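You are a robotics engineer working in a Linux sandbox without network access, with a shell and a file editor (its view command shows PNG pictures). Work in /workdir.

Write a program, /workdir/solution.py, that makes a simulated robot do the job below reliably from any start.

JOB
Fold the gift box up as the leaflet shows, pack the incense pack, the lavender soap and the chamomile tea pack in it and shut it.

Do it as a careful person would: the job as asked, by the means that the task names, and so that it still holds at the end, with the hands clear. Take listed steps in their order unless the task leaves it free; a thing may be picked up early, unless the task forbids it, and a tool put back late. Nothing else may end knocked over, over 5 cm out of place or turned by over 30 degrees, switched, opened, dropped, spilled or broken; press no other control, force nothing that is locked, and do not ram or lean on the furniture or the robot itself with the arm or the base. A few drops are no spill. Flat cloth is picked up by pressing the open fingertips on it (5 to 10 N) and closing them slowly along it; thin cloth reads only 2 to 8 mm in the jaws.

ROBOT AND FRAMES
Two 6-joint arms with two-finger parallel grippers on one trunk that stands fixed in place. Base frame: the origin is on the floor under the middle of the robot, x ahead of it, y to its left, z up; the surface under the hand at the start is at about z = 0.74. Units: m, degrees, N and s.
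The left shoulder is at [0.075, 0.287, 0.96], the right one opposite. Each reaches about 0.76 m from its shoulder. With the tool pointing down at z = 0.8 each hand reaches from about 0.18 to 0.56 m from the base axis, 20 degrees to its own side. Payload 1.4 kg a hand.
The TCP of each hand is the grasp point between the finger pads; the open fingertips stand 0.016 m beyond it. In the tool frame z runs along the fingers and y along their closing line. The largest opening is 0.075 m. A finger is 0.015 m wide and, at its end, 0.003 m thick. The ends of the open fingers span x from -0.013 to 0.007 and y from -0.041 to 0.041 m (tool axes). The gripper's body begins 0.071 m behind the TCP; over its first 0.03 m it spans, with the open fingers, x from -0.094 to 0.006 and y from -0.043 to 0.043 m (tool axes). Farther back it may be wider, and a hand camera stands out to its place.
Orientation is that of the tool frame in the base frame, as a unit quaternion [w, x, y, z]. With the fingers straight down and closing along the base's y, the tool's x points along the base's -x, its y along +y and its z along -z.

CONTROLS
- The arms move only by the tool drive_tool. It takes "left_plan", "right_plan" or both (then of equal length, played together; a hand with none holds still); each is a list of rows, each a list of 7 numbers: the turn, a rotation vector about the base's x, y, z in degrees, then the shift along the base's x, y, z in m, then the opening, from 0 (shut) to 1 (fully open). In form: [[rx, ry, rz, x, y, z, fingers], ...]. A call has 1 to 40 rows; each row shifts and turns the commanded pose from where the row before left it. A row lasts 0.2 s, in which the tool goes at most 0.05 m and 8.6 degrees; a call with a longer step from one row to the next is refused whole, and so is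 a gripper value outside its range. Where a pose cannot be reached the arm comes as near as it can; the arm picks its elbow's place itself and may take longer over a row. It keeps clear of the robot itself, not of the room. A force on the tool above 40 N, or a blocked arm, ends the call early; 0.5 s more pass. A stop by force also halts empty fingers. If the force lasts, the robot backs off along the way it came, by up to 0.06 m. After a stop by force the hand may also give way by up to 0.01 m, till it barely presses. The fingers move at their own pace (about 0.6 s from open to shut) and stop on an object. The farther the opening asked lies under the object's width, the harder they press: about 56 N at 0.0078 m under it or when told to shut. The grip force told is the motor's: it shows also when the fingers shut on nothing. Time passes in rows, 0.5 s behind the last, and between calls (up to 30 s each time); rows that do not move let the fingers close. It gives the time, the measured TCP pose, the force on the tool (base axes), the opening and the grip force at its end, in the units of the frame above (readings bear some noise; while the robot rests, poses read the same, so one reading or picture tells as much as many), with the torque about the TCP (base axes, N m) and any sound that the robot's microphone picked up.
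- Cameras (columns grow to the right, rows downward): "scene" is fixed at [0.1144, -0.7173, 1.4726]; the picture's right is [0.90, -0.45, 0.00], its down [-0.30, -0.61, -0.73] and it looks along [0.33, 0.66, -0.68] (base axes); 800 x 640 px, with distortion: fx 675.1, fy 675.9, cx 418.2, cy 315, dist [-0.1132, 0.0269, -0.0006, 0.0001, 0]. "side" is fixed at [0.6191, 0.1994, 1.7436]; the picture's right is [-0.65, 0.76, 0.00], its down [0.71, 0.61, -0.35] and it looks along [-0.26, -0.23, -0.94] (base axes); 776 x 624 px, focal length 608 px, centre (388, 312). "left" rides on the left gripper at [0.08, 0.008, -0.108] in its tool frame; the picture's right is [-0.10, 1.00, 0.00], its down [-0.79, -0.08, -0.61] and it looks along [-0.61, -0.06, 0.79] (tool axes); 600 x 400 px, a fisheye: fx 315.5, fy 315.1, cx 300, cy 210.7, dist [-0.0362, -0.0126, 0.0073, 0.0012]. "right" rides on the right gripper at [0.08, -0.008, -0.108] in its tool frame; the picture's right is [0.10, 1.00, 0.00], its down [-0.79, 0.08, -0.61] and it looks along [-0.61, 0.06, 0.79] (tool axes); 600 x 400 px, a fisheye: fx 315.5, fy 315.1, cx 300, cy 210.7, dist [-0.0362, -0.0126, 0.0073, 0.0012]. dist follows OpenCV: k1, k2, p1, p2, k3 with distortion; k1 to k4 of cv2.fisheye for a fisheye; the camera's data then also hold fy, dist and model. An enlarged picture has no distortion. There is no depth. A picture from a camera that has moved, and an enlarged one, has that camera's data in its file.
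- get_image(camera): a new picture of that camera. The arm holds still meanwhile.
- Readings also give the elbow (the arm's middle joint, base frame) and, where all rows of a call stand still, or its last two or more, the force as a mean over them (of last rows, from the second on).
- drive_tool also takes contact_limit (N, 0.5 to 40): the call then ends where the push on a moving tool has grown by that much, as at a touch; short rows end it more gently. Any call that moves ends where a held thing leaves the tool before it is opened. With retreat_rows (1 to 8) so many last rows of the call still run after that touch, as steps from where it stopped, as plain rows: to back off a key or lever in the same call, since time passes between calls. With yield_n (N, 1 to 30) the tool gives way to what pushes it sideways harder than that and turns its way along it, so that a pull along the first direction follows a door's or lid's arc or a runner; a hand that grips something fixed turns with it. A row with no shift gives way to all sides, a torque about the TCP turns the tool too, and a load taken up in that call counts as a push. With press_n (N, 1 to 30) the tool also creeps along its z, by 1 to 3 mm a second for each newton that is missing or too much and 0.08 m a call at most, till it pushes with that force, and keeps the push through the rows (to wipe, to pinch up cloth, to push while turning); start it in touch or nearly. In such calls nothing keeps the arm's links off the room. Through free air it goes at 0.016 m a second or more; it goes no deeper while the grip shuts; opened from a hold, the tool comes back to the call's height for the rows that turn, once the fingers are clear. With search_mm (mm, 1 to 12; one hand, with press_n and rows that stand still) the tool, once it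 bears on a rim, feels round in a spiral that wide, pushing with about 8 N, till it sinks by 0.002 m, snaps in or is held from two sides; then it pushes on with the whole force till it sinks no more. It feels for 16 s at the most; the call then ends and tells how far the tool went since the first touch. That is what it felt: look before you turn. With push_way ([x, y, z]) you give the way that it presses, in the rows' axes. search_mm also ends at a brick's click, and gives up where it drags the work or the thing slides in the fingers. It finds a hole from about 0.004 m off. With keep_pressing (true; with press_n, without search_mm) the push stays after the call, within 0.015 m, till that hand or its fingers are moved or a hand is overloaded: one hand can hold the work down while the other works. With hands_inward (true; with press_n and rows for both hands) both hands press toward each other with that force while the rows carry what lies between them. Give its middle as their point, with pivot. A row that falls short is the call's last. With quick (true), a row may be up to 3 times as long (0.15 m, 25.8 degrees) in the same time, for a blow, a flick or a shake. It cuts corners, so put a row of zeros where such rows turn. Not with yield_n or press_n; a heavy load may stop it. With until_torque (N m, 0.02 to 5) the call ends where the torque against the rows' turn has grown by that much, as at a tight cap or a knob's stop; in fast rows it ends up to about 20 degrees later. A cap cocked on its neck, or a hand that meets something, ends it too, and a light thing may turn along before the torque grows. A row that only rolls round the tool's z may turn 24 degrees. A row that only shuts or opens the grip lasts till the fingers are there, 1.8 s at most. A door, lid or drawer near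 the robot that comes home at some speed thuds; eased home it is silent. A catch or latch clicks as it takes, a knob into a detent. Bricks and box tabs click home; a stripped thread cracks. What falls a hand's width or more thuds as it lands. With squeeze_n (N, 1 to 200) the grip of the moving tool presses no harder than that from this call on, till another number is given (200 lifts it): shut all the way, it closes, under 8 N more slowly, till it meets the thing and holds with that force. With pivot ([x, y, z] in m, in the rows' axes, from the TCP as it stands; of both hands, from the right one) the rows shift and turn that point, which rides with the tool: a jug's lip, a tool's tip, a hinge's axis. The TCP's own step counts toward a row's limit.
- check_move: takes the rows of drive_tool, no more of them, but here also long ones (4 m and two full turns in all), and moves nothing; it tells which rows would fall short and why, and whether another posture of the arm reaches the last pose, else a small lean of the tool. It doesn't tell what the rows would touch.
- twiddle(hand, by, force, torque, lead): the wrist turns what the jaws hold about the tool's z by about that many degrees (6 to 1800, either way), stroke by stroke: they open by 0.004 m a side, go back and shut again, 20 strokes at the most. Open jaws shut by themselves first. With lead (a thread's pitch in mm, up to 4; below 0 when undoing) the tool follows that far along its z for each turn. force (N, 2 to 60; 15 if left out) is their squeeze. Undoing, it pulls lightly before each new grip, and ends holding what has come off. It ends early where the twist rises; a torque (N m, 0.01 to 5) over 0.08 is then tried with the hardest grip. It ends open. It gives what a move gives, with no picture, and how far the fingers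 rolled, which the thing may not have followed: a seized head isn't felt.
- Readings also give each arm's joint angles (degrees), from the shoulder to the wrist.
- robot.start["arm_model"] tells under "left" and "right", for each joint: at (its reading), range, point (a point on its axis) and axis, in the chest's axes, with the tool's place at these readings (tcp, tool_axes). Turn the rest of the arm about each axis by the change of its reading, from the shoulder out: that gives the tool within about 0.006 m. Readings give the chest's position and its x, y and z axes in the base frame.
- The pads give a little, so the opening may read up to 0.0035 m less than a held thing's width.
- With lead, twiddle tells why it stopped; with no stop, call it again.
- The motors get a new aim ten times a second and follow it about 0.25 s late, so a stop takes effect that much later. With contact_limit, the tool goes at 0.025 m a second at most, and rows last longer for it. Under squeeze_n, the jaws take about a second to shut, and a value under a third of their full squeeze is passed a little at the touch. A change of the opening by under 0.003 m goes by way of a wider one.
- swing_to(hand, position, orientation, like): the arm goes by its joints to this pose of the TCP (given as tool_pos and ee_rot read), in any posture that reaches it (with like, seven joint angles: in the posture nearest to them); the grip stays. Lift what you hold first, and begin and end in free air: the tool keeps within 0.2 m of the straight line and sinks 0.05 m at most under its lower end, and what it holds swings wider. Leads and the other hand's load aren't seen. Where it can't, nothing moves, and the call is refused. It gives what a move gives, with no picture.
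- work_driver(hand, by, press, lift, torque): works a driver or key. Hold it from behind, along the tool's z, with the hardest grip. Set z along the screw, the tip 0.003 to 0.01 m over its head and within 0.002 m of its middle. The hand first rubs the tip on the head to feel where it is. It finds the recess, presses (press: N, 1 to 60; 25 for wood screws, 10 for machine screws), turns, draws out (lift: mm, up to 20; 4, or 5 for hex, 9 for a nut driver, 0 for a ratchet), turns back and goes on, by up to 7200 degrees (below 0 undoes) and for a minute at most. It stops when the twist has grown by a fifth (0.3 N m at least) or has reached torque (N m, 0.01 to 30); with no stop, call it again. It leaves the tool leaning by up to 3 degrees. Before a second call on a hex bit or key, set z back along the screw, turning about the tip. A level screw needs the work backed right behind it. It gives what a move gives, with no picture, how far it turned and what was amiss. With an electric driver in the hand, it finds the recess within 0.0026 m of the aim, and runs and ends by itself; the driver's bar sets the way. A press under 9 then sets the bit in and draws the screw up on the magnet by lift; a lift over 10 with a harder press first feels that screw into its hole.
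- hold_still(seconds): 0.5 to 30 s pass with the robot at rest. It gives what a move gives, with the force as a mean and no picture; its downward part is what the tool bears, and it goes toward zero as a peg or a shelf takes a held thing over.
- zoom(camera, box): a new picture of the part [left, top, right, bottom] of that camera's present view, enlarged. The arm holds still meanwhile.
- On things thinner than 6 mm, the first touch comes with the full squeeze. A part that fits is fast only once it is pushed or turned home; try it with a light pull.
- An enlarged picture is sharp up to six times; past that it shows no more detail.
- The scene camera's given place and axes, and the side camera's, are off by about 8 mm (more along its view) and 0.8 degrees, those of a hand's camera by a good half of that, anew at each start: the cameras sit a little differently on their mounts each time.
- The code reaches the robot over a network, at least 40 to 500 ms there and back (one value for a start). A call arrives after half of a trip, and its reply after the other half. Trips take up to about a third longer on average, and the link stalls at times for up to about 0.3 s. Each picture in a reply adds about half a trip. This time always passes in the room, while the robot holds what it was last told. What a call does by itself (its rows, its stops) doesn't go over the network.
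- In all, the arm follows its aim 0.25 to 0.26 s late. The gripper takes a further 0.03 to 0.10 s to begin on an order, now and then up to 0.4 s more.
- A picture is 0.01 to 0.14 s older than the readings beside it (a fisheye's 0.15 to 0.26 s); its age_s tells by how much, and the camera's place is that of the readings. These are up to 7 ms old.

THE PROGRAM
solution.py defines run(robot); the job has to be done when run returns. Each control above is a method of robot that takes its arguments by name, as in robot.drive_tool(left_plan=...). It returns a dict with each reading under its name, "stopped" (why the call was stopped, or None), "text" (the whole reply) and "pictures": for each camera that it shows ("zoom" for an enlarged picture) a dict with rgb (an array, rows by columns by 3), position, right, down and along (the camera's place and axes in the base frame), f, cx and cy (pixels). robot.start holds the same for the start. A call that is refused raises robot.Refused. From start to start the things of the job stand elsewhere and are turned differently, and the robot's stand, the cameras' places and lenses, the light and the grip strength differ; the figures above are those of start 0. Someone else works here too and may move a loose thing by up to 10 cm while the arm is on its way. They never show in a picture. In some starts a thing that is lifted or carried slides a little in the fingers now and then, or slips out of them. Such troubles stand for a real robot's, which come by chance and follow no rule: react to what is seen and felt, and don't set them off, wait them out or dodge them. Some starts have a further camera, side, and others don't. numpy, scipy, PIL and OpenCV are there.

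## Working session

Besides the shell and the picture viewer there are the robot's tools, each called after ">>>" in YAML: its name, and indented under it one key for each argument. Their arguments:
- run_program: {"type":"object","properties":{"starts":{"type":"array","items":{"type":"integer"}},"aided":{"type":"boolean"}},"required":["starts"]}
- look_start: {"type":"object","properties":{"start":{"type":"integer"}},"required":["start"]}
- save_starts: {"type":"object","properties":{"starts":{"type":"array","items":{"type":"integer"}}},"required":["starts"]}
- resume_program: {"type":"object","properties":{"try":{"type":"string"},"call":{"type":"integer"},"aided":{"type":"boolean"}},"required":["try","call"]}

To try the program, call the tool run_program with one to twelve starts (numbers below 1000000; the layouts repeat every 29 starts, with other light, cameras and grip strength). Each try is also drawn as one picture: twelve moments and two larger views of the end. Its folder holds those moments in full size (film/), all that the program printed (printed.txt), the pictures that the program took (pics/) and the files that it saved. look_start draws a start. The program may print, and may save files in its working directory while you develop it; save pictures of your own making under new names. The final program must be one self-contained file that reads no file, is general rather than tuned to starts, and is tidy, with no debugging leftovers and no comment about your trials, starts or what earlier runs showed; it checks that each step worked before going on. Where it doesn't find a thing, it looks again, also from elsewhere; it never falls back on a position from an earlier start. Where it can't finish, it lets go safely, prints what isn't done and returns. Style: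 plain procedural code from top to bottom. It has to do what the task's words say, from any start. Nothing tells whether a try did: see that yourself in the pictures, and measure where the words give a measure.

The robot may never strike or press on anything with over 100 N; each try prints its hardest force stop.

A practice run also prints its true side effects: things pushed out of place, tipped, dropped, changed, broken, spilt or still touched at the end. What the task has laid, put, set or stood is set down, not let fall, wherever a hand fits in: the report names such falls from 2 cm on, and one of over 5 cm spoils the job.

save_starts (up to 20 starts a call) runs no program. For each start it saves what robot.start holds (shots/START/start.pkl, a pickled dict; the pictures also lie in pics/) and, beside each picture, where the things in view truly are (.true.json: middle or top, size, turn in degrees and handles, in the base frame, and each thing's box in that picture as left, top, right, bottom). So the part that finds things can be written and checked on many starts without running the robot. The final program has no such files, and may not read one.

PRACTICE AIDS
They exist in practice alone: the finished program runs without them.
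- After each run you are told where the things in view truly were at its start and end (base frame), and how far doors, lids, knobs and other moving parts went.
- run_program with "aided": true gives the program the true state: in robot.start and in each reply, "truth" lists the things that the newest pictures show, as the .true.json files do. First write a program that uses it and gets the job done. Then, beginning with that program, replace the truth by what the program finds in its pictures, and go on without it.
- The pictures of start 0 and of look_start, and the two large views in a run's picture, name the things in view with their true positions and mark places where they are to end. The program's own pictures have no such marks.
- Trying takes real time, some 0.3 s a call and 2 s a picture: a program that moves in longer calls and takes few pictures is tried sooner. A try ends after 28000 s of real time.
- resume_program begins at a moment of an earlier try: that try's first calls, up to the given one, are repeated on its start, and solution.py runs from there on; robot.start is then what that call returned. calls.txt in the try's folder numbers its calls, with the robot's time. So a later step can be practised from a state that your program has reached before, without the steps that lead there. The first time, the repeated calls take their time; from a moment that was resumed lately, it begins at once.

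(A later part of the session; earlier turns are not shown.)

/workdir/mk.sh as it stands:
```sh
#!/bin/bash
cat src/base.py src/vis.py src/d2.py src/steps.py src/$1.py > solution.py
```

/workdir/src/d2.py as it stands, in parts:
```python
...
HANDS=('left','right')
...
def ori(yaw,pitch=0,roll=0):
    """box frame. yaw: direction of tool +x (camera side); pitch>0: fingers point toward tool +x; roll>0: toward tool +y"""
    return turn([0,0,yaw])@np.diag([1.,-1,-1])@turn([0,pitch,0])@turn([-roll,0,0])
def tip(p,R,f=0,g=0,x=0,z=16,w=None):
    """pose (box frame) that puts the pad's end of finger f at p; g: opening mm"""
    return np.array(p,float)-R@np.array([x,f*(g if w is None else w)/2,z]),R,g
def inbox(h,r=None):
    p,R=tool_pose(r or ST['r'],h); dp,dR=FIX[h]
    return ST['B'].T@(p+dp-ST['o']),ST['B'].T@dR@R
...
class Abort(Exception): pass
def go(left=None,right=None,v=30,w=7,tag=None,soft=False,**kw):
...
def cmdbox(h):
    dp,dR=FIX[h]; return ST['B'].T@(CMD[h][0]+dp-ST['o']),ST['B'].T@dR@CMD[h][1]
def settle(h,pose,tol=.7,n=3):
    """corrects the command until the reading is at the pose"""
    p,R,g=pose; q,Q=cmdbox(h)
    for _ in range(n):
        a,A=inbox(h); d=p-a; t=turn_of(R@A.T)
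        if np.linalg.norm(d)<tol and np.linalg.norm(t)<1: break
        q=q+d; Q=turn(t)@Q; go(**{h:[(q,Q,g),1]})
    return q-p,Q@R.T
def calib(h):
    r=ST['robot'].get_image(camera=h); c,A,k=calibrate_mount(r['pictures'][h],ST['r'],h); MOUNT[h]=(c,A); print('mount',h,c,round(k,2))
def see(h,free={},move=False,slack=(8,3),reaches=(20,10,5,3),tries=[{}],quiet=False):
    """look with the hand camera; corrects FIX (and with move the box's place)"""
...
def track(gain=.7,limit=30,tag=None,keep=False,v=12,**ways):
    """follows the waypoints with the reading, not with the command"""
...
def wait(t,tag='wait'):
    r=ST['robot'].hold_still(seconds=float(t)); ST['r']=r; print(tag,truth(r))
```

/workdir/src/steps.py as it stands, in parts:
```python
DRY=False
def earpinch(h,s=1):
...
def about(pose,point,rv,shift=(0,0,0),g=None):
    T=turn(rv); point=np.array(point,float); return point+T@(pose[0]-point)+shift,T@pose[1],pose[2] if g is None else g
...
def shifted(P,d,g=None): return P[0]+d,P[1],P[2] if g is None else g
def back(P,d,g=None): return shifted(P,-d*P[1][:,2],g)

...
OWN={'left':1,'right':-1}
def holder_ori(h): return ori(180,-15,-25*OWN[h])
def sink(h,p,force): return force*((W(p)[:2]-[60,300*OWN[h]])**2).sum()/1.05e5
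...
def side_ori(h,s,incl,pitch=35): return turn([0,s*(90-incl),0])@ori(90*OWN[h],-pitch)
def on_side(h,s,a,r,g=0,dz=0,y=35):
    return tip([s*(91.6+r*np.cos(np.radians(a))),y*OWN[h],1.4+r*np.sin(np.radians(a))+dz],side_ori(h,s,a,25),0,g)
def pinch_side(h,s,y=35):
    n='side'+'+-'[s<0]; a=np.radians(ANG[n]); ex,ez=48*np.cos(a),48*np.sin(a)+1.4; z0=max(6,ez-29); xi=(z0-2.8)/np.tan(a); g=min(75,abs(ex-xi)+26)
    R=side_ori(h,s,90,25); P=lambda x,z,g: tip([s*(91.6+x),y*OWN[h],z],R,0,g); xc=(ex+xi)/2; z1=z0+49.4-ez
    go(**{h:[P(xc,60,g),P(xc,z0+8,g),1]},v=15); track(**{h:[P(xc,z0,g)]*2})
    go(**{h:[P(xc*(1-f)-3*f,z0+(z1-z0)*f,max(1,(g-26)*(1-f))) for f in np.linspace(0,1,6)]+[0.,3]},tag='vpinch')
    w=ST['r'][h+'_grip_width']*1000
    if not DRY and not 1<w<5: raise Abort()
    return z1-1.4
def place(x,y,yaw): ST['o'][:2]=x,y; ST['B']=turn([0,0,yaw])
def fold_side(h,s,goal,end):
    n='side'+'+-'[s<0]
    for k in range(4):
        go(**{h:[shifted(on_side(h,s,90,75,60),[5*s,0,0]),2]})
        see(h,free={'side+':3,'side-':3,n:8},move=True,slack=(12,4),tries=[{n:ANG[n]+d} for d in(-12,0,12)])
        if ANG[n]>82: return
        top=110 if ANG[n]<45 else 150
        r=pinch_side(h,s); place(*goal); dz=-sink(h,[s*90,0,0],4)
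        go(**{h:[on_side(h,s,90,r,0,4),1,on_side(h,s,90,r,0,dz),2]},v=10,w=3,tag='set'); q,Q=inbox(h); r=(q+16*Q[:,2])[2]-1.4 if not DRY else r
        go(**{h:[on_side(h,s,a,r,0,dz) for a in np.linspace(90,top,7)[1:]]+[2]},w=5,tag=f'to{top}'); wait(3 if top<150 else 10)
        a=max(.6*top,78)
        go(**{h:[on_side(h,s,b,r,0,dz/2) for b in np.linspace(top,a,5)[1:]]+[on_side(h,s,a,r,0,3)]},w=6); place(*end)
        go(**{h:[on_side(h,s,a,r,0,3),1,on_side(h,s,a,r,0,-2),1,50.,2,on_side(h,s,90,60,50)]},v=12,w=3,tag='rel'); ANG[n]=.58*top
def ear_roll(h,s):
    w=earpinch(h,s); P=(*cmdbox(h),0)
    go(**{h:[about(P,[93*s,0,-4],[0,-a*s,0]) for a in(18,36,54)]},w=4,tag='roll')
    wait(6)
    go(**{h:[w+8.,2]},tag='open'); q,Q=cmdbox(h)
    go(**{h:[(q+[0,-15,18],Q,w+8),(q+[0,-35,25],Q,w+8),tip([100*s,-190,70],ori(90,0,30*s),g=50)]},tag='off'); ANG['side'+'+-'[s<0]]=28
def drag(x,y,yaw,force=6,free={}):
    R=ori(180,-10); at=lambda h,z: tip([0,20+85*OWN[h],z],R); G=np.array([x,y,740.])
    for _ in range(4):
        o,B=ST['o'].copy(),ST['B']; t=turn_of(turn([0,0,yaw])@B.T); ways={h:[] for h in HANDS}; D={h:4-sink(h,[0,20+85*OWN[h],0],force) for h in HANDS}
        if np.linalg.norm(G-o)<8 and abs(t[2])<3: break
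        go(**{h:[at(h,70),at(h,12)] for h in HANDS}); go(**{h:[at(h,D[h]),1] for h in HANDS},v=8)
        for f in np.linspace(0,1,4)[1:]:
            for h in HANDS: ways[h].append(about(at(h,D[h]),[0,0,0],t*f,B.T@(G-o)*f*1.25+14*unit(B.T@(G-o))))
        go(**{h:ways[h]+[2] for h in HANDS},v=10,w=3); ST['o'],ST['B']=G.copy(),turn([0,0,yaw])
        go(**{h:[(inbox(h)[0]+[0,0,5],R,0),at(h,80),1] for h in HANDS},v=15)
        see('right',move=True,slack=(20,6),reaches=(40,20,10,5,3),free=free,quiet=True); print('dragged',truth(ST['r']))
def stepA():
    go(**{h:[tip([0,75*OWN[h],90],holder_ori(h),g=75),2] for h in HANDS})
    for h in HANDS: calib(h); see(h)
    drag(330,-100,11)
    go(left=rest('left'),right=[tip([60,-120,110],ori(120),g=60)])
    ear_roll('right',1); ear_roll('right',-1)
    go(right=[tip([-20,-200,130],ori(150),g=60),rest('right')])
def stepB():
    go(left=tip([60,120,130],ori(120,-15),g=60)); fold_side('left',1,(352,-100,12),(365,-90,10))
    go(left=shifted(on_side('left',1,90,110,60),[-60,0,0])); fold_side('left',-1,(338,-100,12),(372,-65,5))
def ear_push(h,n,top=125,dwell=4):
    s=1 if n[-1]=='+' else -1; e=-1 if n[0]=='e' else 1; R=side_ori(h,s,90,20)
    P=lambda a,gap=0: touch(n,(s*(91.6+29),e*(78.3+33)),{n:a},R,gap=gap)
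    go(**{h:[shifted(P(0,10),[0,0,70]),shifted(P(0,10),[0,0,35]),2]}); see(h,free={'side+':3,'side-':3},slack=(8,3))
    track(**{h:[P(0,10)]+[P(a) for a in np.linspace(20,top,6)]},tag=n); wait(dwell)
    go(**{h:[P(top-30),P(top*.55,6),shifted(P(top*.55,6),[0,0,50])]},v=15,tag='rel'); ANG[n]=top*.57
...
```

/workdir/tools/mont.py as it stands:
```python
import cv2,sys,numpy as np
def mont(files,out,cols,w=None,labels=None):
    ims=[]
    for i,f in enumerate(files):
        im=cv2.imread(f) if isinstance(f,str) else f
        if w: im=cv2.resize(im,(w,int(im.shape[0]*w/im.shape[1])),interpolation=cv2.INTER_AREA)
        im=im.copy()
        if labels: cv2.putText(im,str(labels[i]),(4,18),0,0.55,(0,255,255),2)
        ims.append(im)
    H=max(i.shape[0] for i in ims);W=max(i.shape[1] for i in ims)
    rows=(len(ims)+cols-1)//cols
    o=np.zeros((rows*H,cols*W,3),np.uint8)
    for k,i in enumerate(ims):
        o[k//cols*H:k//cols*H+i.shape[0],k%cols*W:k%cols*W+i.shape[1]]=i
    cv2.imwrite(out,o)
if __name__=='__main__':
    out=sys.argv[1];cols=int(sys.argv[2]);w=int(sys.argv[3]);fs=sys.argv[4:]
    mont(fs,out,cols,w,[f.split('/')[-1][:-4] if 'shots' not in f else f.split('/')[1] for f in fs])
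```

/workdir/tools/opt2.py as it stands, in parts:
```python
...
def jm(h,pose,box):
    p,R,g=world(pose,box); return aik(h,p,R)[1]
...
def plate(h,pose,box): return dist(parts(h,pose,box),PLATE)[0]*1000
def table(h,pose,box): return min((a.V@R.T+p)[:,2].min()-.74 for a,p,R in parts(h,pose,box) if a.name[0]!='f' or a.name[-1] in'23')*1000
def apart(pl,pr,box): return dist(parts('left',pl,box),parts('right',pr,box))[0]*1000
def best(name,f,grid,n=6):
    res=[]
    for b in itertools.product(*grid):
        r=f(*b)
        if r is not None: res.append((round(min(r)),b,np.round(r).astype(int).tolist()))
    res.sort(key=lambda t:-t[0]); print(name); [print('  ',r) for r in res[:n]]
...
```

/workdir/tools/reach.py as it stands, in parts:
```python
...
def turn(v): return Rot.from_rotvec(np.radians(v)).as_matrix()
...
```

View /workdir/start0/pics/000_scene.png

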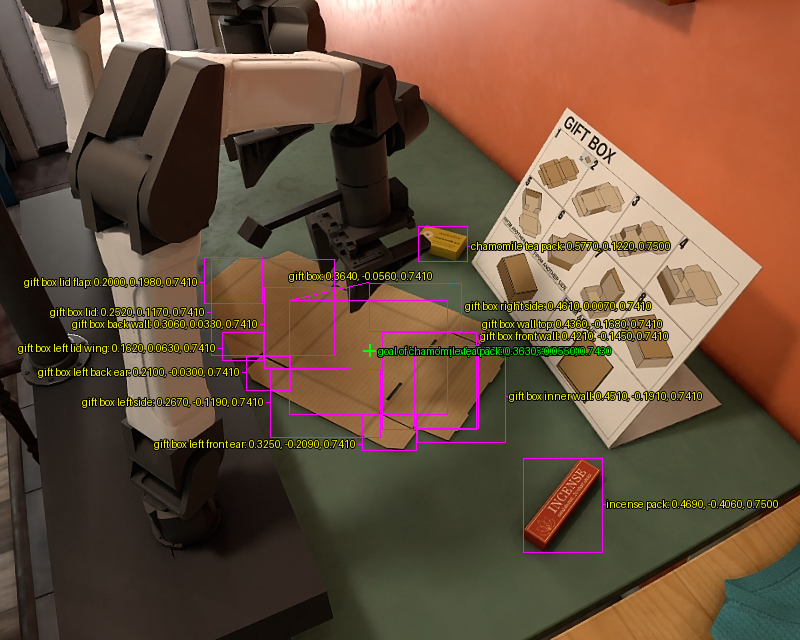

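```bash
cd /workdir
cat > w/s1.py <<'E'
exec(open('/workdir/tools/opt2.py').read())
def P(h,s,a,incl,pitch,r,g,y=35): return tip([s*(91.6+r*np.cos(np.radians(a))),y*OWN[h],1.4+r*np.sin(np.radians(a))],side_ori(h,s,incl,pitch),0,g)
for s in(1,-1):
  for incl in (45,52):
    def f(cx,cy,yaw,pitch):
        b=(cx,cy,yaw); p=P('left',s,29,incl,pitch,25,26); q=back(p,40)
        return jm('left',p,b),jm('left',q,b),plate('left',p,b),plate('left',q,b),table('left',p,b)
    best(f'side {s} incl {incl}',f,[(320,335,350,365,380,395),(-100,-70),(0,11,22),(15,25,35)],5)
  def f(cx,cy,yaw,pitch):
        b=(cx,cy,yaw); p=P('left',s,150,150,pitch,25,3)
        return jm('left',p,b),plate('left',p,b),table('left',p,b)+20
  best(f'side {s} 150',f,[(320,335,350,365,380,395),(-100,-70),(0,11,22),(15,25,35)],8)
E
time python3 w/s1.py
```

```text
side 1 incl 45
   (19, (320, -100, 22, 35), [33, 33, 60, 60, 19])
   (19, (320, -70, 22, 35), [33, 30, 60, 60, 19])
   (19, (335, -100, 22, 35), [31, 27, 60, 60, 19])
   (19, (335, -70, 22, 35), [33, 24, 60, 60, 19])
   (18, (350, -70, 22, 35), [25, 18, 60, 60, 19])
side 1 incl 52
   (25, (320, -100, 22, 35), [39, 38, 60, 60, 25])
   (25, (320, -70, 22, 35), [38, 38, 60, 60, 25])
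   (25, (335, -100, 22, 35), [39, 38, 60, 60, 25])
   (25, (335, -70, 22, 35), [38, 36, 60, 60, 25])
   (25, (350, -100, 22, 35), [33, 31, 60, 60, 25])
side 1 150
   (36, (365, -100, 0, 15), [50, 36, 36])
   (36, (380, -100, 0, 15), [51, 46, 36])
   (36, (380, -100, 11, 15), [43, 38, 36])
   (36, (380, -70, 0, 15), [45, 44, 36])
   (36, (380, -70, 11, 15), [45, 38, 36])
   (36, (380, -70, 22, 15), [36, 41, 36])
   (36, (395, -100, 0, 15), [51, 56, 36])
   (36, (395, -100, 11, 15), [45, 46, 36])
side -1 incl 45
   (-21, (395, -100, 0, 15), [51, 49, -17, -21, 26])
   (-21, (395, -70, 0, 15), [48, 44, -17, -21, 26])
   (-23, (395, -100, 11, 25), [49, 47, -22, -23, 23])
   (-23, (395, -70, 11, 25), [49, 47, -22, -23, 23])
   (-25, (395, -100, 11, 15), [45, 44, -22, -25, 26])
side -1 incl 52
   (-9, (395, -100, 0, 15), [58, 55, -2, -9, 32])
   (-9, (395, -70, 0, 15), [50, 47, -2, -9, 32])
   (-11, (395, -100, 0, 35), [37, 30, -2, -11, 25])
   (-11, (395, -100, 11, 25), [56, 54, -10, -11, 29])
   (-11, (395, -70, 0, 35), [31, 23, -2, -11, 25])
side -1 150
   (28, (320, -70, 22, 15), [28, 60, 36])
   (27, (320, -100, 22, 15), [27, 60, 36])
   (27, (320, -70, 11, 25), [27, 60, 33])
   (27, (335, -100, 22, 15), [27, 60, 36])
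   (27, (335, -70, 22, 15), [27, 60, 36])
   (26, (320, -100, 11, 25), [26, 60, 33])
   (26, (320, -100, 22, 35), [26, 56, 29])
   (25, (320, -100, 22, 25), [25, 60, 33])
real	0m5.673s
user	0m5.265s
sys	0m0.222s
```

```bash
cd /workdir; cat > w/s2.py <<'E'
exec(open('/workdir/tools/opt2.py').read())
def ear(s,a): return about(tip([92.9*s,-139.2,-6],ori(90-5*s),-s,32),[93*s,0,-4],[0,-a*s,0])
def P(s,a,pitch,r,g,y=35): return tip([s*(91.6+r*np.cos(np.radians(a))),y,1.4+r*np.sin(np.radians(a))],side_ori('left',s,a,pitch),0,g)
for s in(1,-1):
 for incl in(62,70,78):
  def f(cx,cy,yaw,pitch):
    b=(cx,cy,yaw); p=P(s,incl,pitch,22,50); q=back(p,50); e=ear(s,54); t=P(s,150,pitch,22,3)
    return jm('left',p,b),jm('left',q,b),plate('left',p,b),jm('right',ear(s,0),b),jm('right',e,b),plate('right',e,b),apart(p,e,b),jm('left',t,b),plate('left',t,b)
  best(f'side {s} incl {incl}',f,[(330,345,360),(-110,-85),(4,11,18),(15,25)],4)
E
time python3 w/s2.py
```

```text
side 1 incl 62
   (10, (345, -110, 18, 25), [16, 10, 60, 35, 29, 60, 55, 42, 12])
   (9, (345, -85, 18, 25), [25, 19, 60, 32, 28, 60, 55, 43, 9])
   (4, (360, -85, 18, 25), [13, 4, 60, 32, 31, 60, 55, 45, 19])
   (2, (330, -110, 18, 25), [26, 23, 60, 35, 26, 60, 55, 41, 2])
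side 1 incl 70
   (23, (360, -110, 18, 25), [24, 23, 60, 35, 32, 60, 45, 44, 24])
   (19, (360, -85, 18, 25), [32, 29, 60, 32, 31, 60, 45, 45, 19])
   (13, (330, -85, 18, 15), [24, 16, 60, 31, 25, 60, 42, 35, 13])
   (13, (345, -85, 11, 25), [24, 20, 60, 27, 23, 60, 45, 40, 13])
side 1 incl 78
   (25, (360, -85, 11, 25), [33, 32, 60, 27, 26, 60, 37, 41, 25])
   (24, (345, -85, 18, 15), [31, 25, 60, 32, 28, 60, 31, 36, 24])
   (24, (360, -110, 11, 25), [24, 25, 60, 30, 26, 60, 37, 46, 25])
   (24, (360, -110, 18, 25), [38, 39, 60, 35, 32, 60, 37, 44, 24])
side -1 incl 62
   (2, (360, -110, 11, 25), [62, 57, 3, 30, 2, 60, 55, 15, 60])
   (2, (360, -85, 11, 25), [55, 51, 3, 30, 2, 60, 55, 15, 60])
   (-7, (360, -85, 4, 25), [48, 44, 2, 25, 6, 60, 55, -7, 60])
   (-10, (345, -110, 11, 25), [61, 57, -10, 27, 5, 60, 55, 22, 60])
side -1 incl 70
   (4, (345, -110, 11, 25), [62, 58, 4, 27, 5, 60, 45, 22, 60])
   (4, (345, -85, 11, 25), [55, 52, 4, 27, 5, 60, 45, 22, 60])
   (2, (345, -85, 4, 25), [50, 46, 5, 21, 9, 60, 45, 2, 60])
   (2, (360, -110, 11, 25), [63, 59, 19, 30, 2, 60, 45, 15, 60])
side -1 incl 78
   (8, (330, -85, 4, 25), [52, 49, 8, 18, 12, 60, 37, 9, 60])
   (7, (330, -110, 4, 25), [58, 55, 8, 17, 13, 60, 37, 7, 60])
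   (5, (345, -110, 11, 25), [64, 60, 17, 27, 5, 60, 37, 22, 60])
   (5, (345, -85, 11, 25), [57, 54, 17, 27, 5, 60, 37, 22, 60])
real	0m4.686s
user	0m4.776s
sys	0m0.108s
```

```bash
cd /workdir; python3 - <<'E'
s=open('src/steps.py').read()
a=s.index('def pinch_side'); b=s.index('def drag')
s=s[:a]+'''def place(x,y,yaw): ST['o'][:2]=x,y; ST['B']=turn([0,0,yaw])
def fold_side(s,top=150):
    n='side'+'+-'[s<0]; h='left'; roll=52 if s>0 else 50; incl=72 if s>0 else 75; r=22
    w=earpinch('right',s); P=(*cmdbox('right'),0)
    go(right=[about(P,[93*s,0,-4],[0,-a*s,0]) for a in np.linspace(0,roll,4)[1:]],w=4,tag='roll'); ANG[n]=roll
    go(left=[shifted(on_side(h,s,90,110,54),[0,30,0]),on_side(h,s,incl,70,54),1],v=25)
    see(h,free={'side+':2,'side-':2,n:6},slack=(10,4))
    if ANG[n]<40: raise Abort()
    track(left=[on_side(h,s,incl,r+8,54),on_side(h,s,incl,r,54)],tag='astride')
    go(left=[24.,1]); go(right=[w+8.,1]); q,Q=cmdbox('right')
    rr=go(left=[0.,3],tag='pinch')
    go(right=[(q+[0,-15,18],Q,w+8),(q+[0,-35,25],Q,w+8),tip([100*s,-190,70],ori(90,0,30*s),g=50),tip([-60,-230,110],ori(120),g=60)],tag='off')
    if not DRY and not 1<rr['left_grip_width']*1000<5: raise Abort()
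    dz=-sink(h,[s*90,0,0],4)
    go(left=[on_side(h,s,a,r,0,dz) for a in np.linspace(90,top,7)]+[2],w=5,tag=f'to{top}'); wait(10)
    go(left=[on_side(h,s,b,r,0,dz/2) for b in np.linspace(top,88,5)[1:]]+[on_side(h,s,88,r,0,0),1,50.,2,on_side(h,s,90,75,50),1],w=6,tag='rel'); ANG[n]=85
    see(h,free={'side+':2,'side-':2,n:6},slack=(12,4),move=True)
'''+s[b:]
a=s.index('def stepA'); b=s.index('def ear_push')
s=s[:a]+'''def stepA():
    go(**{h:[tip([0,75*OWN[h],90],holder_ori(h),g=75),2] for h in HANDS})
    for h in HANDS: calib(h); see(h)
    drag(352,-100,11)
    go(left=tip([20,130,130],ori(120,-15),g=54),right=[tip([60,-120,110],ori(120),g=60)])
def stepB():
    fold_side(1); go(left=tip([0,110,130],ori(90,-25),g=54)); fold_side(-1)
'''+s[b:]
s=s.replace("def ear_push(h,n,top=125,dwell=4)","def ear_push(h,n,top=145,dwell=7)")
open('src/steps.py','w').write(s)
E
cat src/g8.py; ./mk.sh g8; python3 tools/dry.py 5
```

```text
def main():
    stepA(); stepB(); stepC(); look('scene',[0,0,20],220)
call 13 after roll      joints (-7, 'left', 7, [34.0, 77.0, 19.0, 78.0, 60.0, -40.0])
call 14 after roll      joints (3, 'left', 0, [34.0, 73.0, 29.0, 72.0, 60.0, -39.0])
call 20 after off       table 1 ('hand1', 'left', 15)
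call 30 after roll      plate 5 ('f-3', 'plate', 'left', 7)
call 31 after roll      plate 8 ('f-3', 'plate', 'left', 0)
call 37 after off       table 4 ('hand1', 'left', 14)
call 76 after hold      arms 17 ('f+2', 'hand1', 1)
call 85 after rel       arms 17 ('f-2', 'hand1', 1)
call 86 after rel       arms 4 ('f-2', 'hand1', 1)
call 88 after wait box  arms 13 ('f-2', 'hand1', 0)
dry ok 6 t0 
```

```bash
cd /workdir; python3 - <<'E'
s=open('src/steps.py').read()
s=s.replace("go(left=[shifted(on_side(h,s,90,110,54),[0,30,0]),on_side(h,s,incl,70,54),1],v=25)","go(left=[shifted(on_side(h,s,incl+5,62,54),[-20*s,10,15]),on_side(h,s,incl,58,54),1],v=25)")
open('src/steps.py','w').write(s)
E
./mk.sh g8; python3 tools/dry.py 5
```

```text
call 20 after off       table 1 ('hand1', 'left', 15)
call 30 after roll      plate 8 ('f-3', 'plate', 'left', 6)
call 31 after roll      plate 11 ('f-3', 'plate', 'left', 0)
call 37 after off       table 4 ('hand1', 'left', 14)
call 76 after hold      arms 17 ('f+2', 'hand1', 1)
call 85 after rel       arms 17 ('f-2', 'hand1', 1)
call 86 after rel       arms 4 ('f-2', 'hand1', 1)
call 88 after wait box  arms 13 ('f-2', 'hand1', 0)
dry ok 6 t0 
```

>>> run_program:
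  starts: [5]
  aided: true

```text
start 5: the program ran to its end; ended at 61 s after 36 calls; force stops 0; side effects: none; picture: runs/045_start5/film.png
truly, at the start (base frame, m): gift box middle [0.361, -0.039, 0.741], turned 6.0 degrees; incense pack middle [0.547, -0.284, 0.75], turned -116.0 degrees; gift box inside top [0.361, -0.037, 0.743], turned 6.0 degrees; lavender soap middle [0.608, 0.24, 0.75], turned -173.0 degrees; chamomile tea pack middle [0.499, 0.307, 0.75], turned -33.0 degrees; gift box wall top middle [0.374, -0.172, 0.741], turned to -0.0 degrees (shut 90.0, open 0.0); gift box front wall middle [0.371, -0.144, 0.741], turned to -0.0 degrees (shut 90.0, open 0.0); gift box inner wall middle [0.377, -0.198, 0.741], turned to 0.0 degrees (shut 90.0, open 0.0); gift box left front ear middle [0.257, -0.157, 0.741], turned to -0.0 degrees (shut 90.0, open 0.0); gift box right front ear middle [0.487, -0.135, 0.741], turned to -0.0 degrees (shut 90.0, open 0.0); gift box left side middle [0.246, -0.051, 0.741], turned to 0.0 degrees (shut 90.0, open 0.0); gift box right side middle [0.476, -0.028, 0.741], turned to 0.0 degrees (shut 90.0, open 0.0); gift box back wall middle [0.35, 0.066, 0.741], turned to -0.0 degrees (shut 90.0, open 0.0); gift box left back ear middle [0.236, 0.054, 0.741], turned to 0.0 degrees (shut 90.0, open 0.0); gift box right back ear middle [0.465, 0.077, 0.741], turned to 0.0 degrees (shut 90.0, open 0.0); gift box lid flap middle [0.331, 0.262, 0.741], turned to 0.0 degrees (shut 90.0, open 0.0)
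truly, at the end (base frame, m): gift box middle [0.335, -0.129, 0.742], turned 24.0 degrees; incense pack middle [0.547, -0.284, 0.75], turned -116.0 degrees; gift box inside top [0.334, -0.128, 0.743], turned 24.0 degrees; lavender soap middle [0.608, 0.24, 0.75], turned -173.0 degrees; chamomile tea pack middle [0.499, 0.307, 0.75], turned -33.0 degrees; gift box right side middle [0.438, -0.083, 0.752], turned to 23.4 degrees (shut 90.0, open 0.0); gift box right back ear middle [0.395, 0.013, 0.751], turned to 0.3 degrees (shut 90.0, open 0.0); gift box left front ear middle [0.274, -0.275, 0.743], turned to 0.1 degrees (shut 90.0, open 0.0); gift box inner wall middle [0.401, -0.275, 0.742], turned to 0.9 degrees (shut 90.0, open 0.0); gift box right front ear middle [0.483, -0.181, 0.752], turned to -0.1 degrees (shut 90.0, open 0.0); gift box wall top middle [0.39, -0.251, 0.742], turned to 0.5 degrees (shut 90.0, open 0.0); gift box back wall middle [0.291, -0.033, 0.742], turned to 0.3 degrees (shut 90.0, open 0.0); gift box front wall middle [0.378, -0.226, 0.742], turned to -1.2 degrees (shut 90.0, open 0.0); gift box right lid wing middle [0.345, 0.105, 0.742], turned to 0.1 degrees (shut 90.0, open 0.0); gift box lid middle [0.25, 0.059, 0.742], turned to -0.0 degrees (shut 90.0, open 0.0); gift box left side middle [0.229, -0.177, 0.742], turned to 0.3 degrees (shut 90.0, open 0.0)
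truly, parts that move: gift box wall top turns from 90 (shut) to 0 (open) degrees: -0 at the start, -0 to 0.6 on the way, 0.5 at the end; gift box front wall turns from 90 (shut) to 0 (open) degrees: -0 at the start, -2.3 to 0.1 on the way, -1.2 at the end; gift box inner wall turns from 90 (shut) to 0 (open) degrees: 0 at the start, 0 to 1.2 on the way, 0.9 at the end; gift box left front ear turns from 90 (shut) to 0 (open) degrees: -0 at the start, -0 to 0.2 on the way, 0.1 at the end; gift box right front ear turns from 90 (shut) to 0 (open) degrees: -0 at the start, -0.5 to 2.5 on the way, -0.1 at the end; gift box left side turns from 90 (shut) to 0 (open) degrees: 0 at the start, 0 to 0.3 on the way, 0.3 at the end; gift box right side turns from 90 (shut) to 0 (open) degrees: 0 at the start, 0 to 52.6 on the way, 23.4 at the end; gift box back wall turns from 90 (shut) to 0 (open) degrees: -0 at the start, -0.1 to 0.5 on the way, 0.3 at the end
mount left [  78.4    6.4 -109.4] 0.46
 see l 125/125 rms0.21 d[1. 0. 1.] t[ 0. -2. -2.]
mount right [  77.3   -5.7 -105.3] 0.55
 see r 153/155 rms0.29 d[ 1. -2.  2.] t[ 2. -2.  5.]
dragged box [358, -93, 741] y9 t0 
dragged box [355, -98, 742] y10 t0 
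down    r e[-1 -1 8] a0 F[-2 -1 3] T[ 3 -8 -2] w42.4 g0 tip[ 114 -141  -0] | box [355, -98, 742] y10 t0 
pinch   r e[ 2 -1 8] a1 F[-0 -1 3] T[ 0 0 -3] w31.8 g57 tip[ 117 -141  -0] | box [359, -99, 741] y11 t0 
roll    r e[4 2 8] a2 F[1 2 2] T[ 26 26 -13] w31.7 g56 tip[ 115 -138  19] | box [355, -104, 741] y15 t0 side+52.6 ear+2.5
 see l 73/88 rms0.35 d[  4. -11.  -0.] t[-1. -0. -4.] side+50.9(53) side--0.0(0)
astride l e[-0 -1 4] a1 F[-9 8 1] T[-10 -1  4] w54.2 g0 tip[102 30 32] | box [355, -104, 741] y15 t0 
pinch   l e[0 2 1] a1 F[-1 1 1] T[ 1 -2 1] w0.1 g44 tip[103 33 29] | box [336, -128, 742] y25 t1 side+23.4 ear+-0.5 front-2.3 inner1.2
off     r e[-2 1 0] a0 F[ 4 -1 0] T[ 4 3 -5] w59.7 g0 tip[ -62 -229 110] | box [335, -129, 742] y24 t0 front-1.2
ABORT
```

```bash
cd /workdir; ls runs/045_start5/film runs/045_start5/pics | tr '\n' ' '; tail -14 runs/045_start5/calls.txt | cut -c1-150; python3 tools/mont.py v/a.jpg 2 700 $(ls runs/045_start5/film/* | tail -4 | head -3) $(ls runs/045_start5/pics/*left.png | tail -1)
```

```text
runs/045_start5/film: 00_0s.png 01_6s.png 02_11s.png 03_17s.png 04_22s.png 05_28s.png 06_34s.png 07_39s.png 08_47s.png 09_53s.png 10_61s.png 11_61s.png  runs/045_start5/pics: 000_left.json 000_left.png 000_right.json 000_right.png 000_scene.json 000_scene.png 000_side.json 000_side.png 002_left.json 002_left.png 003_left.json 003_left.png 005_right.json 005_right.png 006_right.json 006_right.png 013_right.json 013_right.png 019_right.json 019_right.png 023_right.json 023_right.png 028_right.json 028_right.png 038_left.json 038_left.png 23 36.6 s drive_tool
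24 37.9 s drive_tool
25 39.3 s drive_tool
26 41.1 s drive_tool
27 42.9 s drive_tool
28 46.8 s drive_tool
29 49.1 s drive_tool
30 49.5 s get_image
31 51.4 s drive_tool
32 52.7 s drive_tool
33 54.2 s drive_tool
34 55.8 s drive_tool
35 57.6 s drive_tool
36 61.0 s drive_tool
```

View /workdir/v/a.jpg

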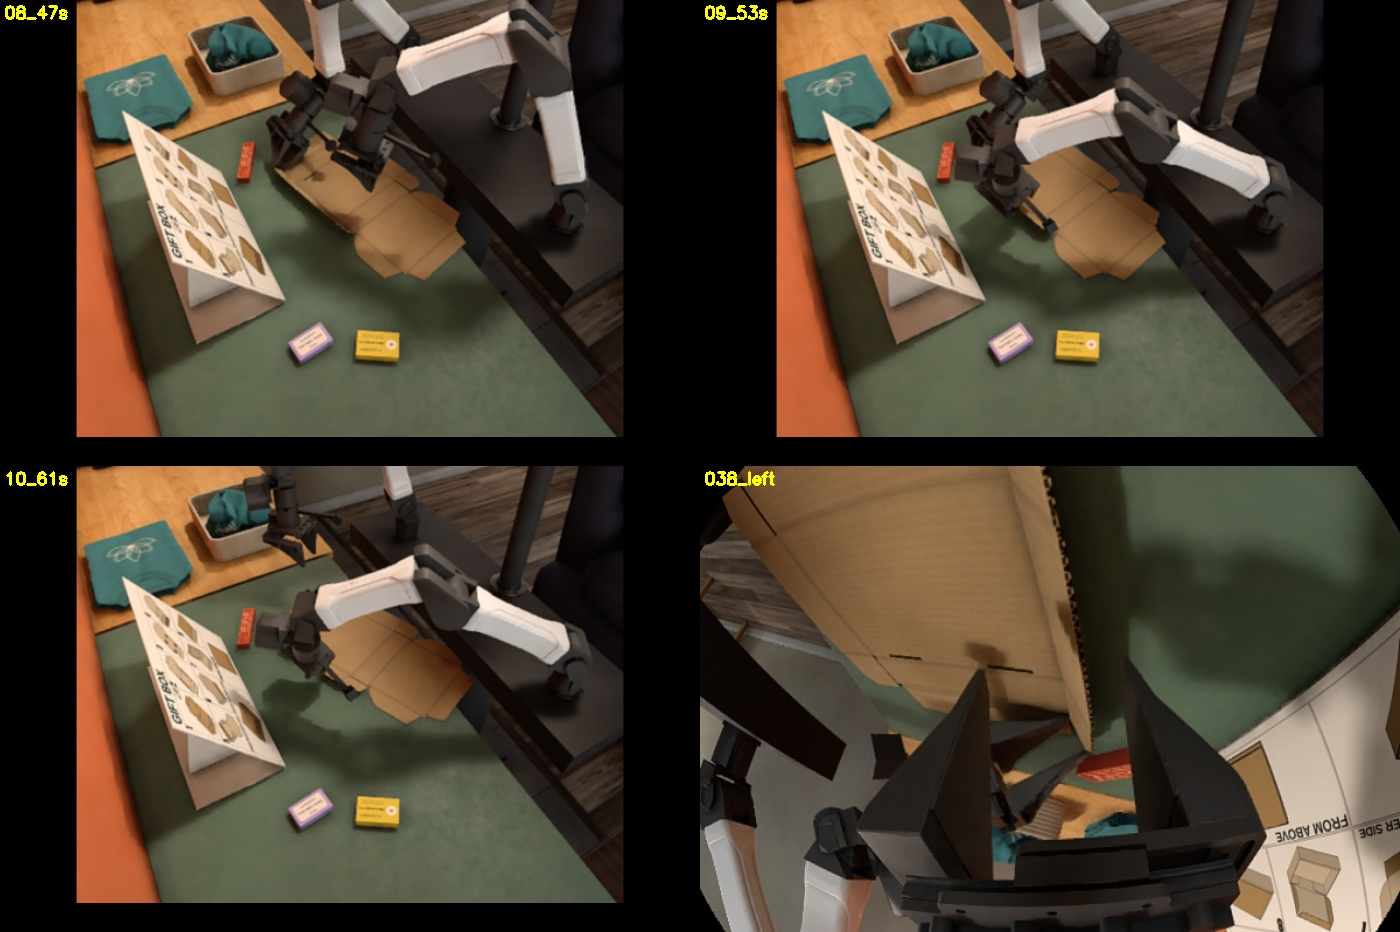

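```bash
cd /workdir; python3 - <<'E'
s=open('src/steps.py').read()
a=s.index("    go(left=[shifted(on_side(h,s,incl+5"); b=s.index("    go(right=[(q+[0,-15,18],Q,w+8),(q+[0,-35,25],Q,w+8),tip([100*s,-190,70],ori(90,0,30*s),g=50),tip([-60")
s=s[:a]+'''    d=35*np.sin(np.radians(incl-roll))/np.sin(np.radians(incl))*s*X; P=lambda r,g=44: shifted(on_side(h,s,incl,r,g),d)
    go(left=[shifted(P(62),[-20*s,10,15]),P(56),1],v=25)
    see(h,free={'side+':2,'side-':2,n:6},slack=(10,4))
    if ANG[n]<40: raise Abort()
    settle(h,P(50),tol=2,n=1); q,Q=cmdbox(h); go(left=[(q+P(r)[0]-inbox(h)[0],Q,44),1],v=12); settle(h,P(r),tol=2.5,n=2)
    go(left=[0.,3],tag='pinch'); go(right=[w+8.,2]); q,Q=cmdbox('right'); rr=go(left=[1],tag='mine')
'''+s[b:]
s=s.replace("    dz=-sink(h,[s*90,0,0],4)\n    go(left=[on_side(h,s,a,r,0,dz) for a in np.linspace(90,top,7)]","    ST['o']+=ST['B']@d; ANG[n]=incl; see(h,free={n:3},slack=(6,3),move=True); q,Q=inbox(h); r=np.hypot(*((q+16*Q[:,2])[[0,2]]-[91.6*s,1.4])); print('r',round(r))\n    dz=-sink(h,[s*90,0,0],4)\n    go(left=[on_side(h,s,a,r,0,dz) for a in np.linspace(90,top,7)]")
s=s.replace("incl=72 if s>0 else 75; r=22","incl=68 if s>0 else 75; r=20")
open('src/steps.py','w').write(s)
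E
./mk.sh g8; python3 tools/dry.py 5
```

```text
call 13 after roll      joints (-29, 'left', 7, [32.0, 82.0, 14.0, 82.0, 57.0, -41.0])
call 14 after roll      joints (-26, 'left', 0, [32.0, 82.0, 14.0, 81.0, 57.0, -41.0])
call 15 after roll      joints (-22, 'left', 0, [33.0, 83.0, 14.0, 80.0, 57.0, -41.0])
call 16 after roll      joints (-14, 'left', 0, [33.0, 85.0, 14.0, 78.0, 57.0, -40.0])
call 17 after pinch     joints (-14, 'left', 0, [33.0, 85.0, 14.0, 78.0, 57.0, -40.0])
call 18 after pinch     joints (-14, 'left', 0, [33.0, 85.0, 14.0, 78.0, 57.0, -40.0])
call 19 after mine      joints (-14, 'left', 0, [33.0, 85.0, 14.0, 78.0, 57.0, -40.0])
call 20 after r 20  table 1 ('hand1', 'left', 16)
call 30 after roll      plate 6 ('hand1', 'plate', 'left', 7)
call 31 after roll      plate 8 ('hand3', 'plate', 'left', 0)
call 32 after roll      plate 10 ('hand3', 'plate', 'left', 0)
call 36 after mine      joints (3, 'right', 1, [-1.0, 57.0, 87.0, 85.0, 99.0, 77.0])
call 37 after r 20  table 3 ('hand1', 'left', 14)
call 69 after hold      plate 12 ('hand1', 'plate', 'left', 7)
call 70 after hold      plate 11 ('hand1', 'plate', 'left', 1)
call 76 after hold      arms 17 ('f+2', 'hand1', 1)
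call 85 after rel       arms 17 ('f-2', 'hand1', 1)
call 86 after rel       arms 4 ('f-2', 'hand1', 1)
call 88 after wait box  arms 13 ('f-2', 'hand1', 0)
dry ok 6 t0 
```

```bash
cd /workdir; cat > w/s2.py <<'E'
exec(open('/workdir/tools/opt2.py').read())
def ear(s,a): return about(tip([92.9*s,-139.2,-6],ori(90-5*s),-s,32),[93*s,0,-4],[0,-a*s,0])
def P(s,a,pitch,r,g,y=35,d=0): return tip([s*(d+91.6+r*np.cos(np.radians(a))),y,1.4+r*np.sin(np.radians(a))],side_ori('left',s,a,pitch),0,g)
for s,incl,roll in((1,68,52),(-1,76,50),(-1,70,46)):
  def f(cx,cy,yaw,pitch,y):
    b=(cx,cy,yaw); p=P(s,incl,pitch,20,44,y,11); q=P(s,incl,pitch,56,44,y,11); e=ear(s,roll)
    a=[jm('left',p,b),jm('left',q,b),jm('right',ear(s,0),b),jm('right',e,b)]
    if min(a)<3: return
    return a+[plate('left',p,b),plate('left',q,b),plate('right',e,b),apart(p,e,b)]
  best(f'side {s} incl {incl}',f,[(320,335,350,365),(-130,-100,-70,-40),(-5,3,11,19),(20,30),(10,45)],6)
for s in(1,-1):
  def f(cx,cy,yaw,pitch,y):
    b=(cx,cy,yaw); t=P(s,150,pitch,22,3,y); u=P(s,90,pitch,22,3,y); return jm('left',t,b),jm('left',u,b),plate('left',t,b),plate('left',u,b)
  best(f'150 {s}',f,[(320,335,350,365),(-100,-70),(3,11,19),(25,),(45,)],6)
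E
time python3 w/s2.py
```

```text
side 1 incl 68
   (34, (350, -100, 19, 30, 45), [42, 35, 34, 34, 60, 60, 60, 56])
   (33, (335, -130, 19, 30, 45), [42, 35, 38, 33, 60, 60, 60, 56])
   (32, (335, -100, 19, 30, 45), [48, 42, 34, 32, 60, 60, 60, 56])
   (30, (320, -130, 19, 30, 45), [48, 42, 38, 30, 60, 60, 60, 56])
   (30, (335, -70, 19, 30, 10), [43, 36, 30, 30, 60, 60, 60, 53])
   (30, (335, -70, 19, 30, 45), [50, 42, 30, 30, 60, 60, 60, 56])
side -1 incl 76
   (16, (365, -130, -5, 20, 10), [73, 68, 19, 16, 25, 19, 60, 39])
   (16, (365, -130, -5, 20, 45), [63, 64, 19, 16, 26, 22, 60, 38])
   (16, (365, -130, -5, 30, 10), [61, 61, 19, 16, 22, 21, 60, 39])
   (16, (365, -130, -5, 30, 45), [53, 53, 19, 16, 25, 23, 60, 49])
   (16, (365, -100, -5, 20, 10), [64, 65, 19, 16, 25, 19, 60, 39])
   (16, (365, -100, -5, 20, 45), [55, 56, 19, 16, 26, 22, 60, 38])
side -1 incl 70
   (9, (365, -130, -5, 30, 45), [49, 49, 19, 20, 14, 9, 60, 49])
   (9, (365, -130, 3, 20, 10), [73, 68, 25, 16, 15, 9, 60, 41])
   (9, (365, -130, 3, 30, 10), [63, 63, 25, 16, 14, 9, 60, 40])
   (9, (365, -100, -5, 30, 45), [42, 42, 19, 21, 14, 9, 60, 49])
   (9, (365, -100, 3, 20, 10), [67, 68, 25, 16, 15, 9, 60, 41])
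   (9, (365, -100, 3, 30, 10), [55, 55, 25, 16, 14, 9, 60, 40])
150 1
   (30, (365, -70, 3, 25, 45), [31, 48, 30, 60])
   (29, (365, -100, 3, 25, 45), [36, 40, 29, 60])
   (27, (365, -100, 11, 25, 45), [42, 50, 27, 60])
   (23, (365, -70, 11, 25, 45), [36, 57, 23, 60])
   (22, (365, -100, 19, 25, 45), [44, 58, 22, 60])
   (21, (365, -70, 19, 25, 45), [43, 64, 21, 60])
150 -1
   (26, (335, -100, 11, 25, 45), [26, 61, 60, 26])
   (26, (365, -70, 19, 25, 45), [26, 60, 60, 28])
   (25, (335, -70, 11, 25, 45), [25, 54, 60, 26])
   (25, (365, -100, 19, 25, 45), [25, 68, 60, 29])
   (24, (350, -100, 19, 25, 45), [25, 66, 60, 24])
   (24, (350, -70, 19, 25, 45), [25, 58, 60, 24])
real	0m8.806s
user	0m8.700s
sys	0m0.145s
```

```bash
cd /workdir; python3 - <<'E'
s=open('src/steps.py').read()
s=s.replace("def on_side(h,s,a,r,g=0,dz=0,y=35)","def on_side(h,s,a,r,g=0,dz=0,y=42)").replace("side_ori(h,s,a,25),0,g)","side_ori(h,s,a,28),0,g)")
s=s.replace("def fold_side(s,top=150):","def fold_side(s,goal,end,top=150):")
s=s.replace("""    dz=-sink(h,[s*90,0,0],4)
    go(left=[on_side(h,s,a,r,0,dz) for a in np.linspace(90,top,7)]+[2],w=5,tag=f'to{top}'); wait(10)
    go(left=[on_side(h,s,b,r,0,dz/2) for b in np.linspace(top,88,5)[1:]]+[on_side(h,s,88,r,0,0),1,50.,2,on_side(h,s,90,75,50),1],w=6,tag='rel'); ANG[n]=85
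""","""    go(left=on_side(h,s,90,r,0,3)); place(*goal); dz=-sink(h,[s*90,0,0],3); go(left=[on_side(h,s,90,r,0,3),1],v=12,w=3)
    go(left=[on_side(h,s,a,r,0,dz) for a in np.linspace(90,top,7)]+[2],w=5,tag=f'to{top}'); wait(10)
    go(left=[on_side(h,s,b,r,0,dz/2) for b in np.linspace(top,88,5)[1:]]+[on_side(h,s,88,r,0,3)],w=6); place(*end)
    go(left=[on_side(h,s,88,r,0,3),1,on_side(h,s,88,r,0,-1),1,40.,2,on_side(h,s,90,75,40),1],v=12,w=3,tag='rel'); ANG[n]=85
""")
s=s.replace("drag(352,-100,11)","drag(345,-100,19)").replace("fold_side(1); go(left=tip([0,110,130],ori(90,-25),g=54)); fold_side(-1)","fold_side(1,(365,-100,11),(365,-100,0)); go(left=tip([0,110,130],ori(90,-25),g=54)); fold_side(-1,(350,-100,16),(372,-65,5))")
open('src/steps.py','w').write(s)
E
./mk.sh g8; python3 tools/dry.py 5
```

```text
call 22 after r 20  table 1 ('hand1', 'left', 12)
call 42 after r 20  table 3 ('hand1', 'left', 12)
call 82 after hold      arms 17 ('f+2', 'hand1', 1)
call 91 after rel       arms 17 ('f-2', 'hand1', 1)
call 92 after rel       arms 4 ('f-2', 'hand1', 1)
call 94 after wait box  arms 13 ('f-2', 'hand1', 0)
dry ok 6 t0 
```

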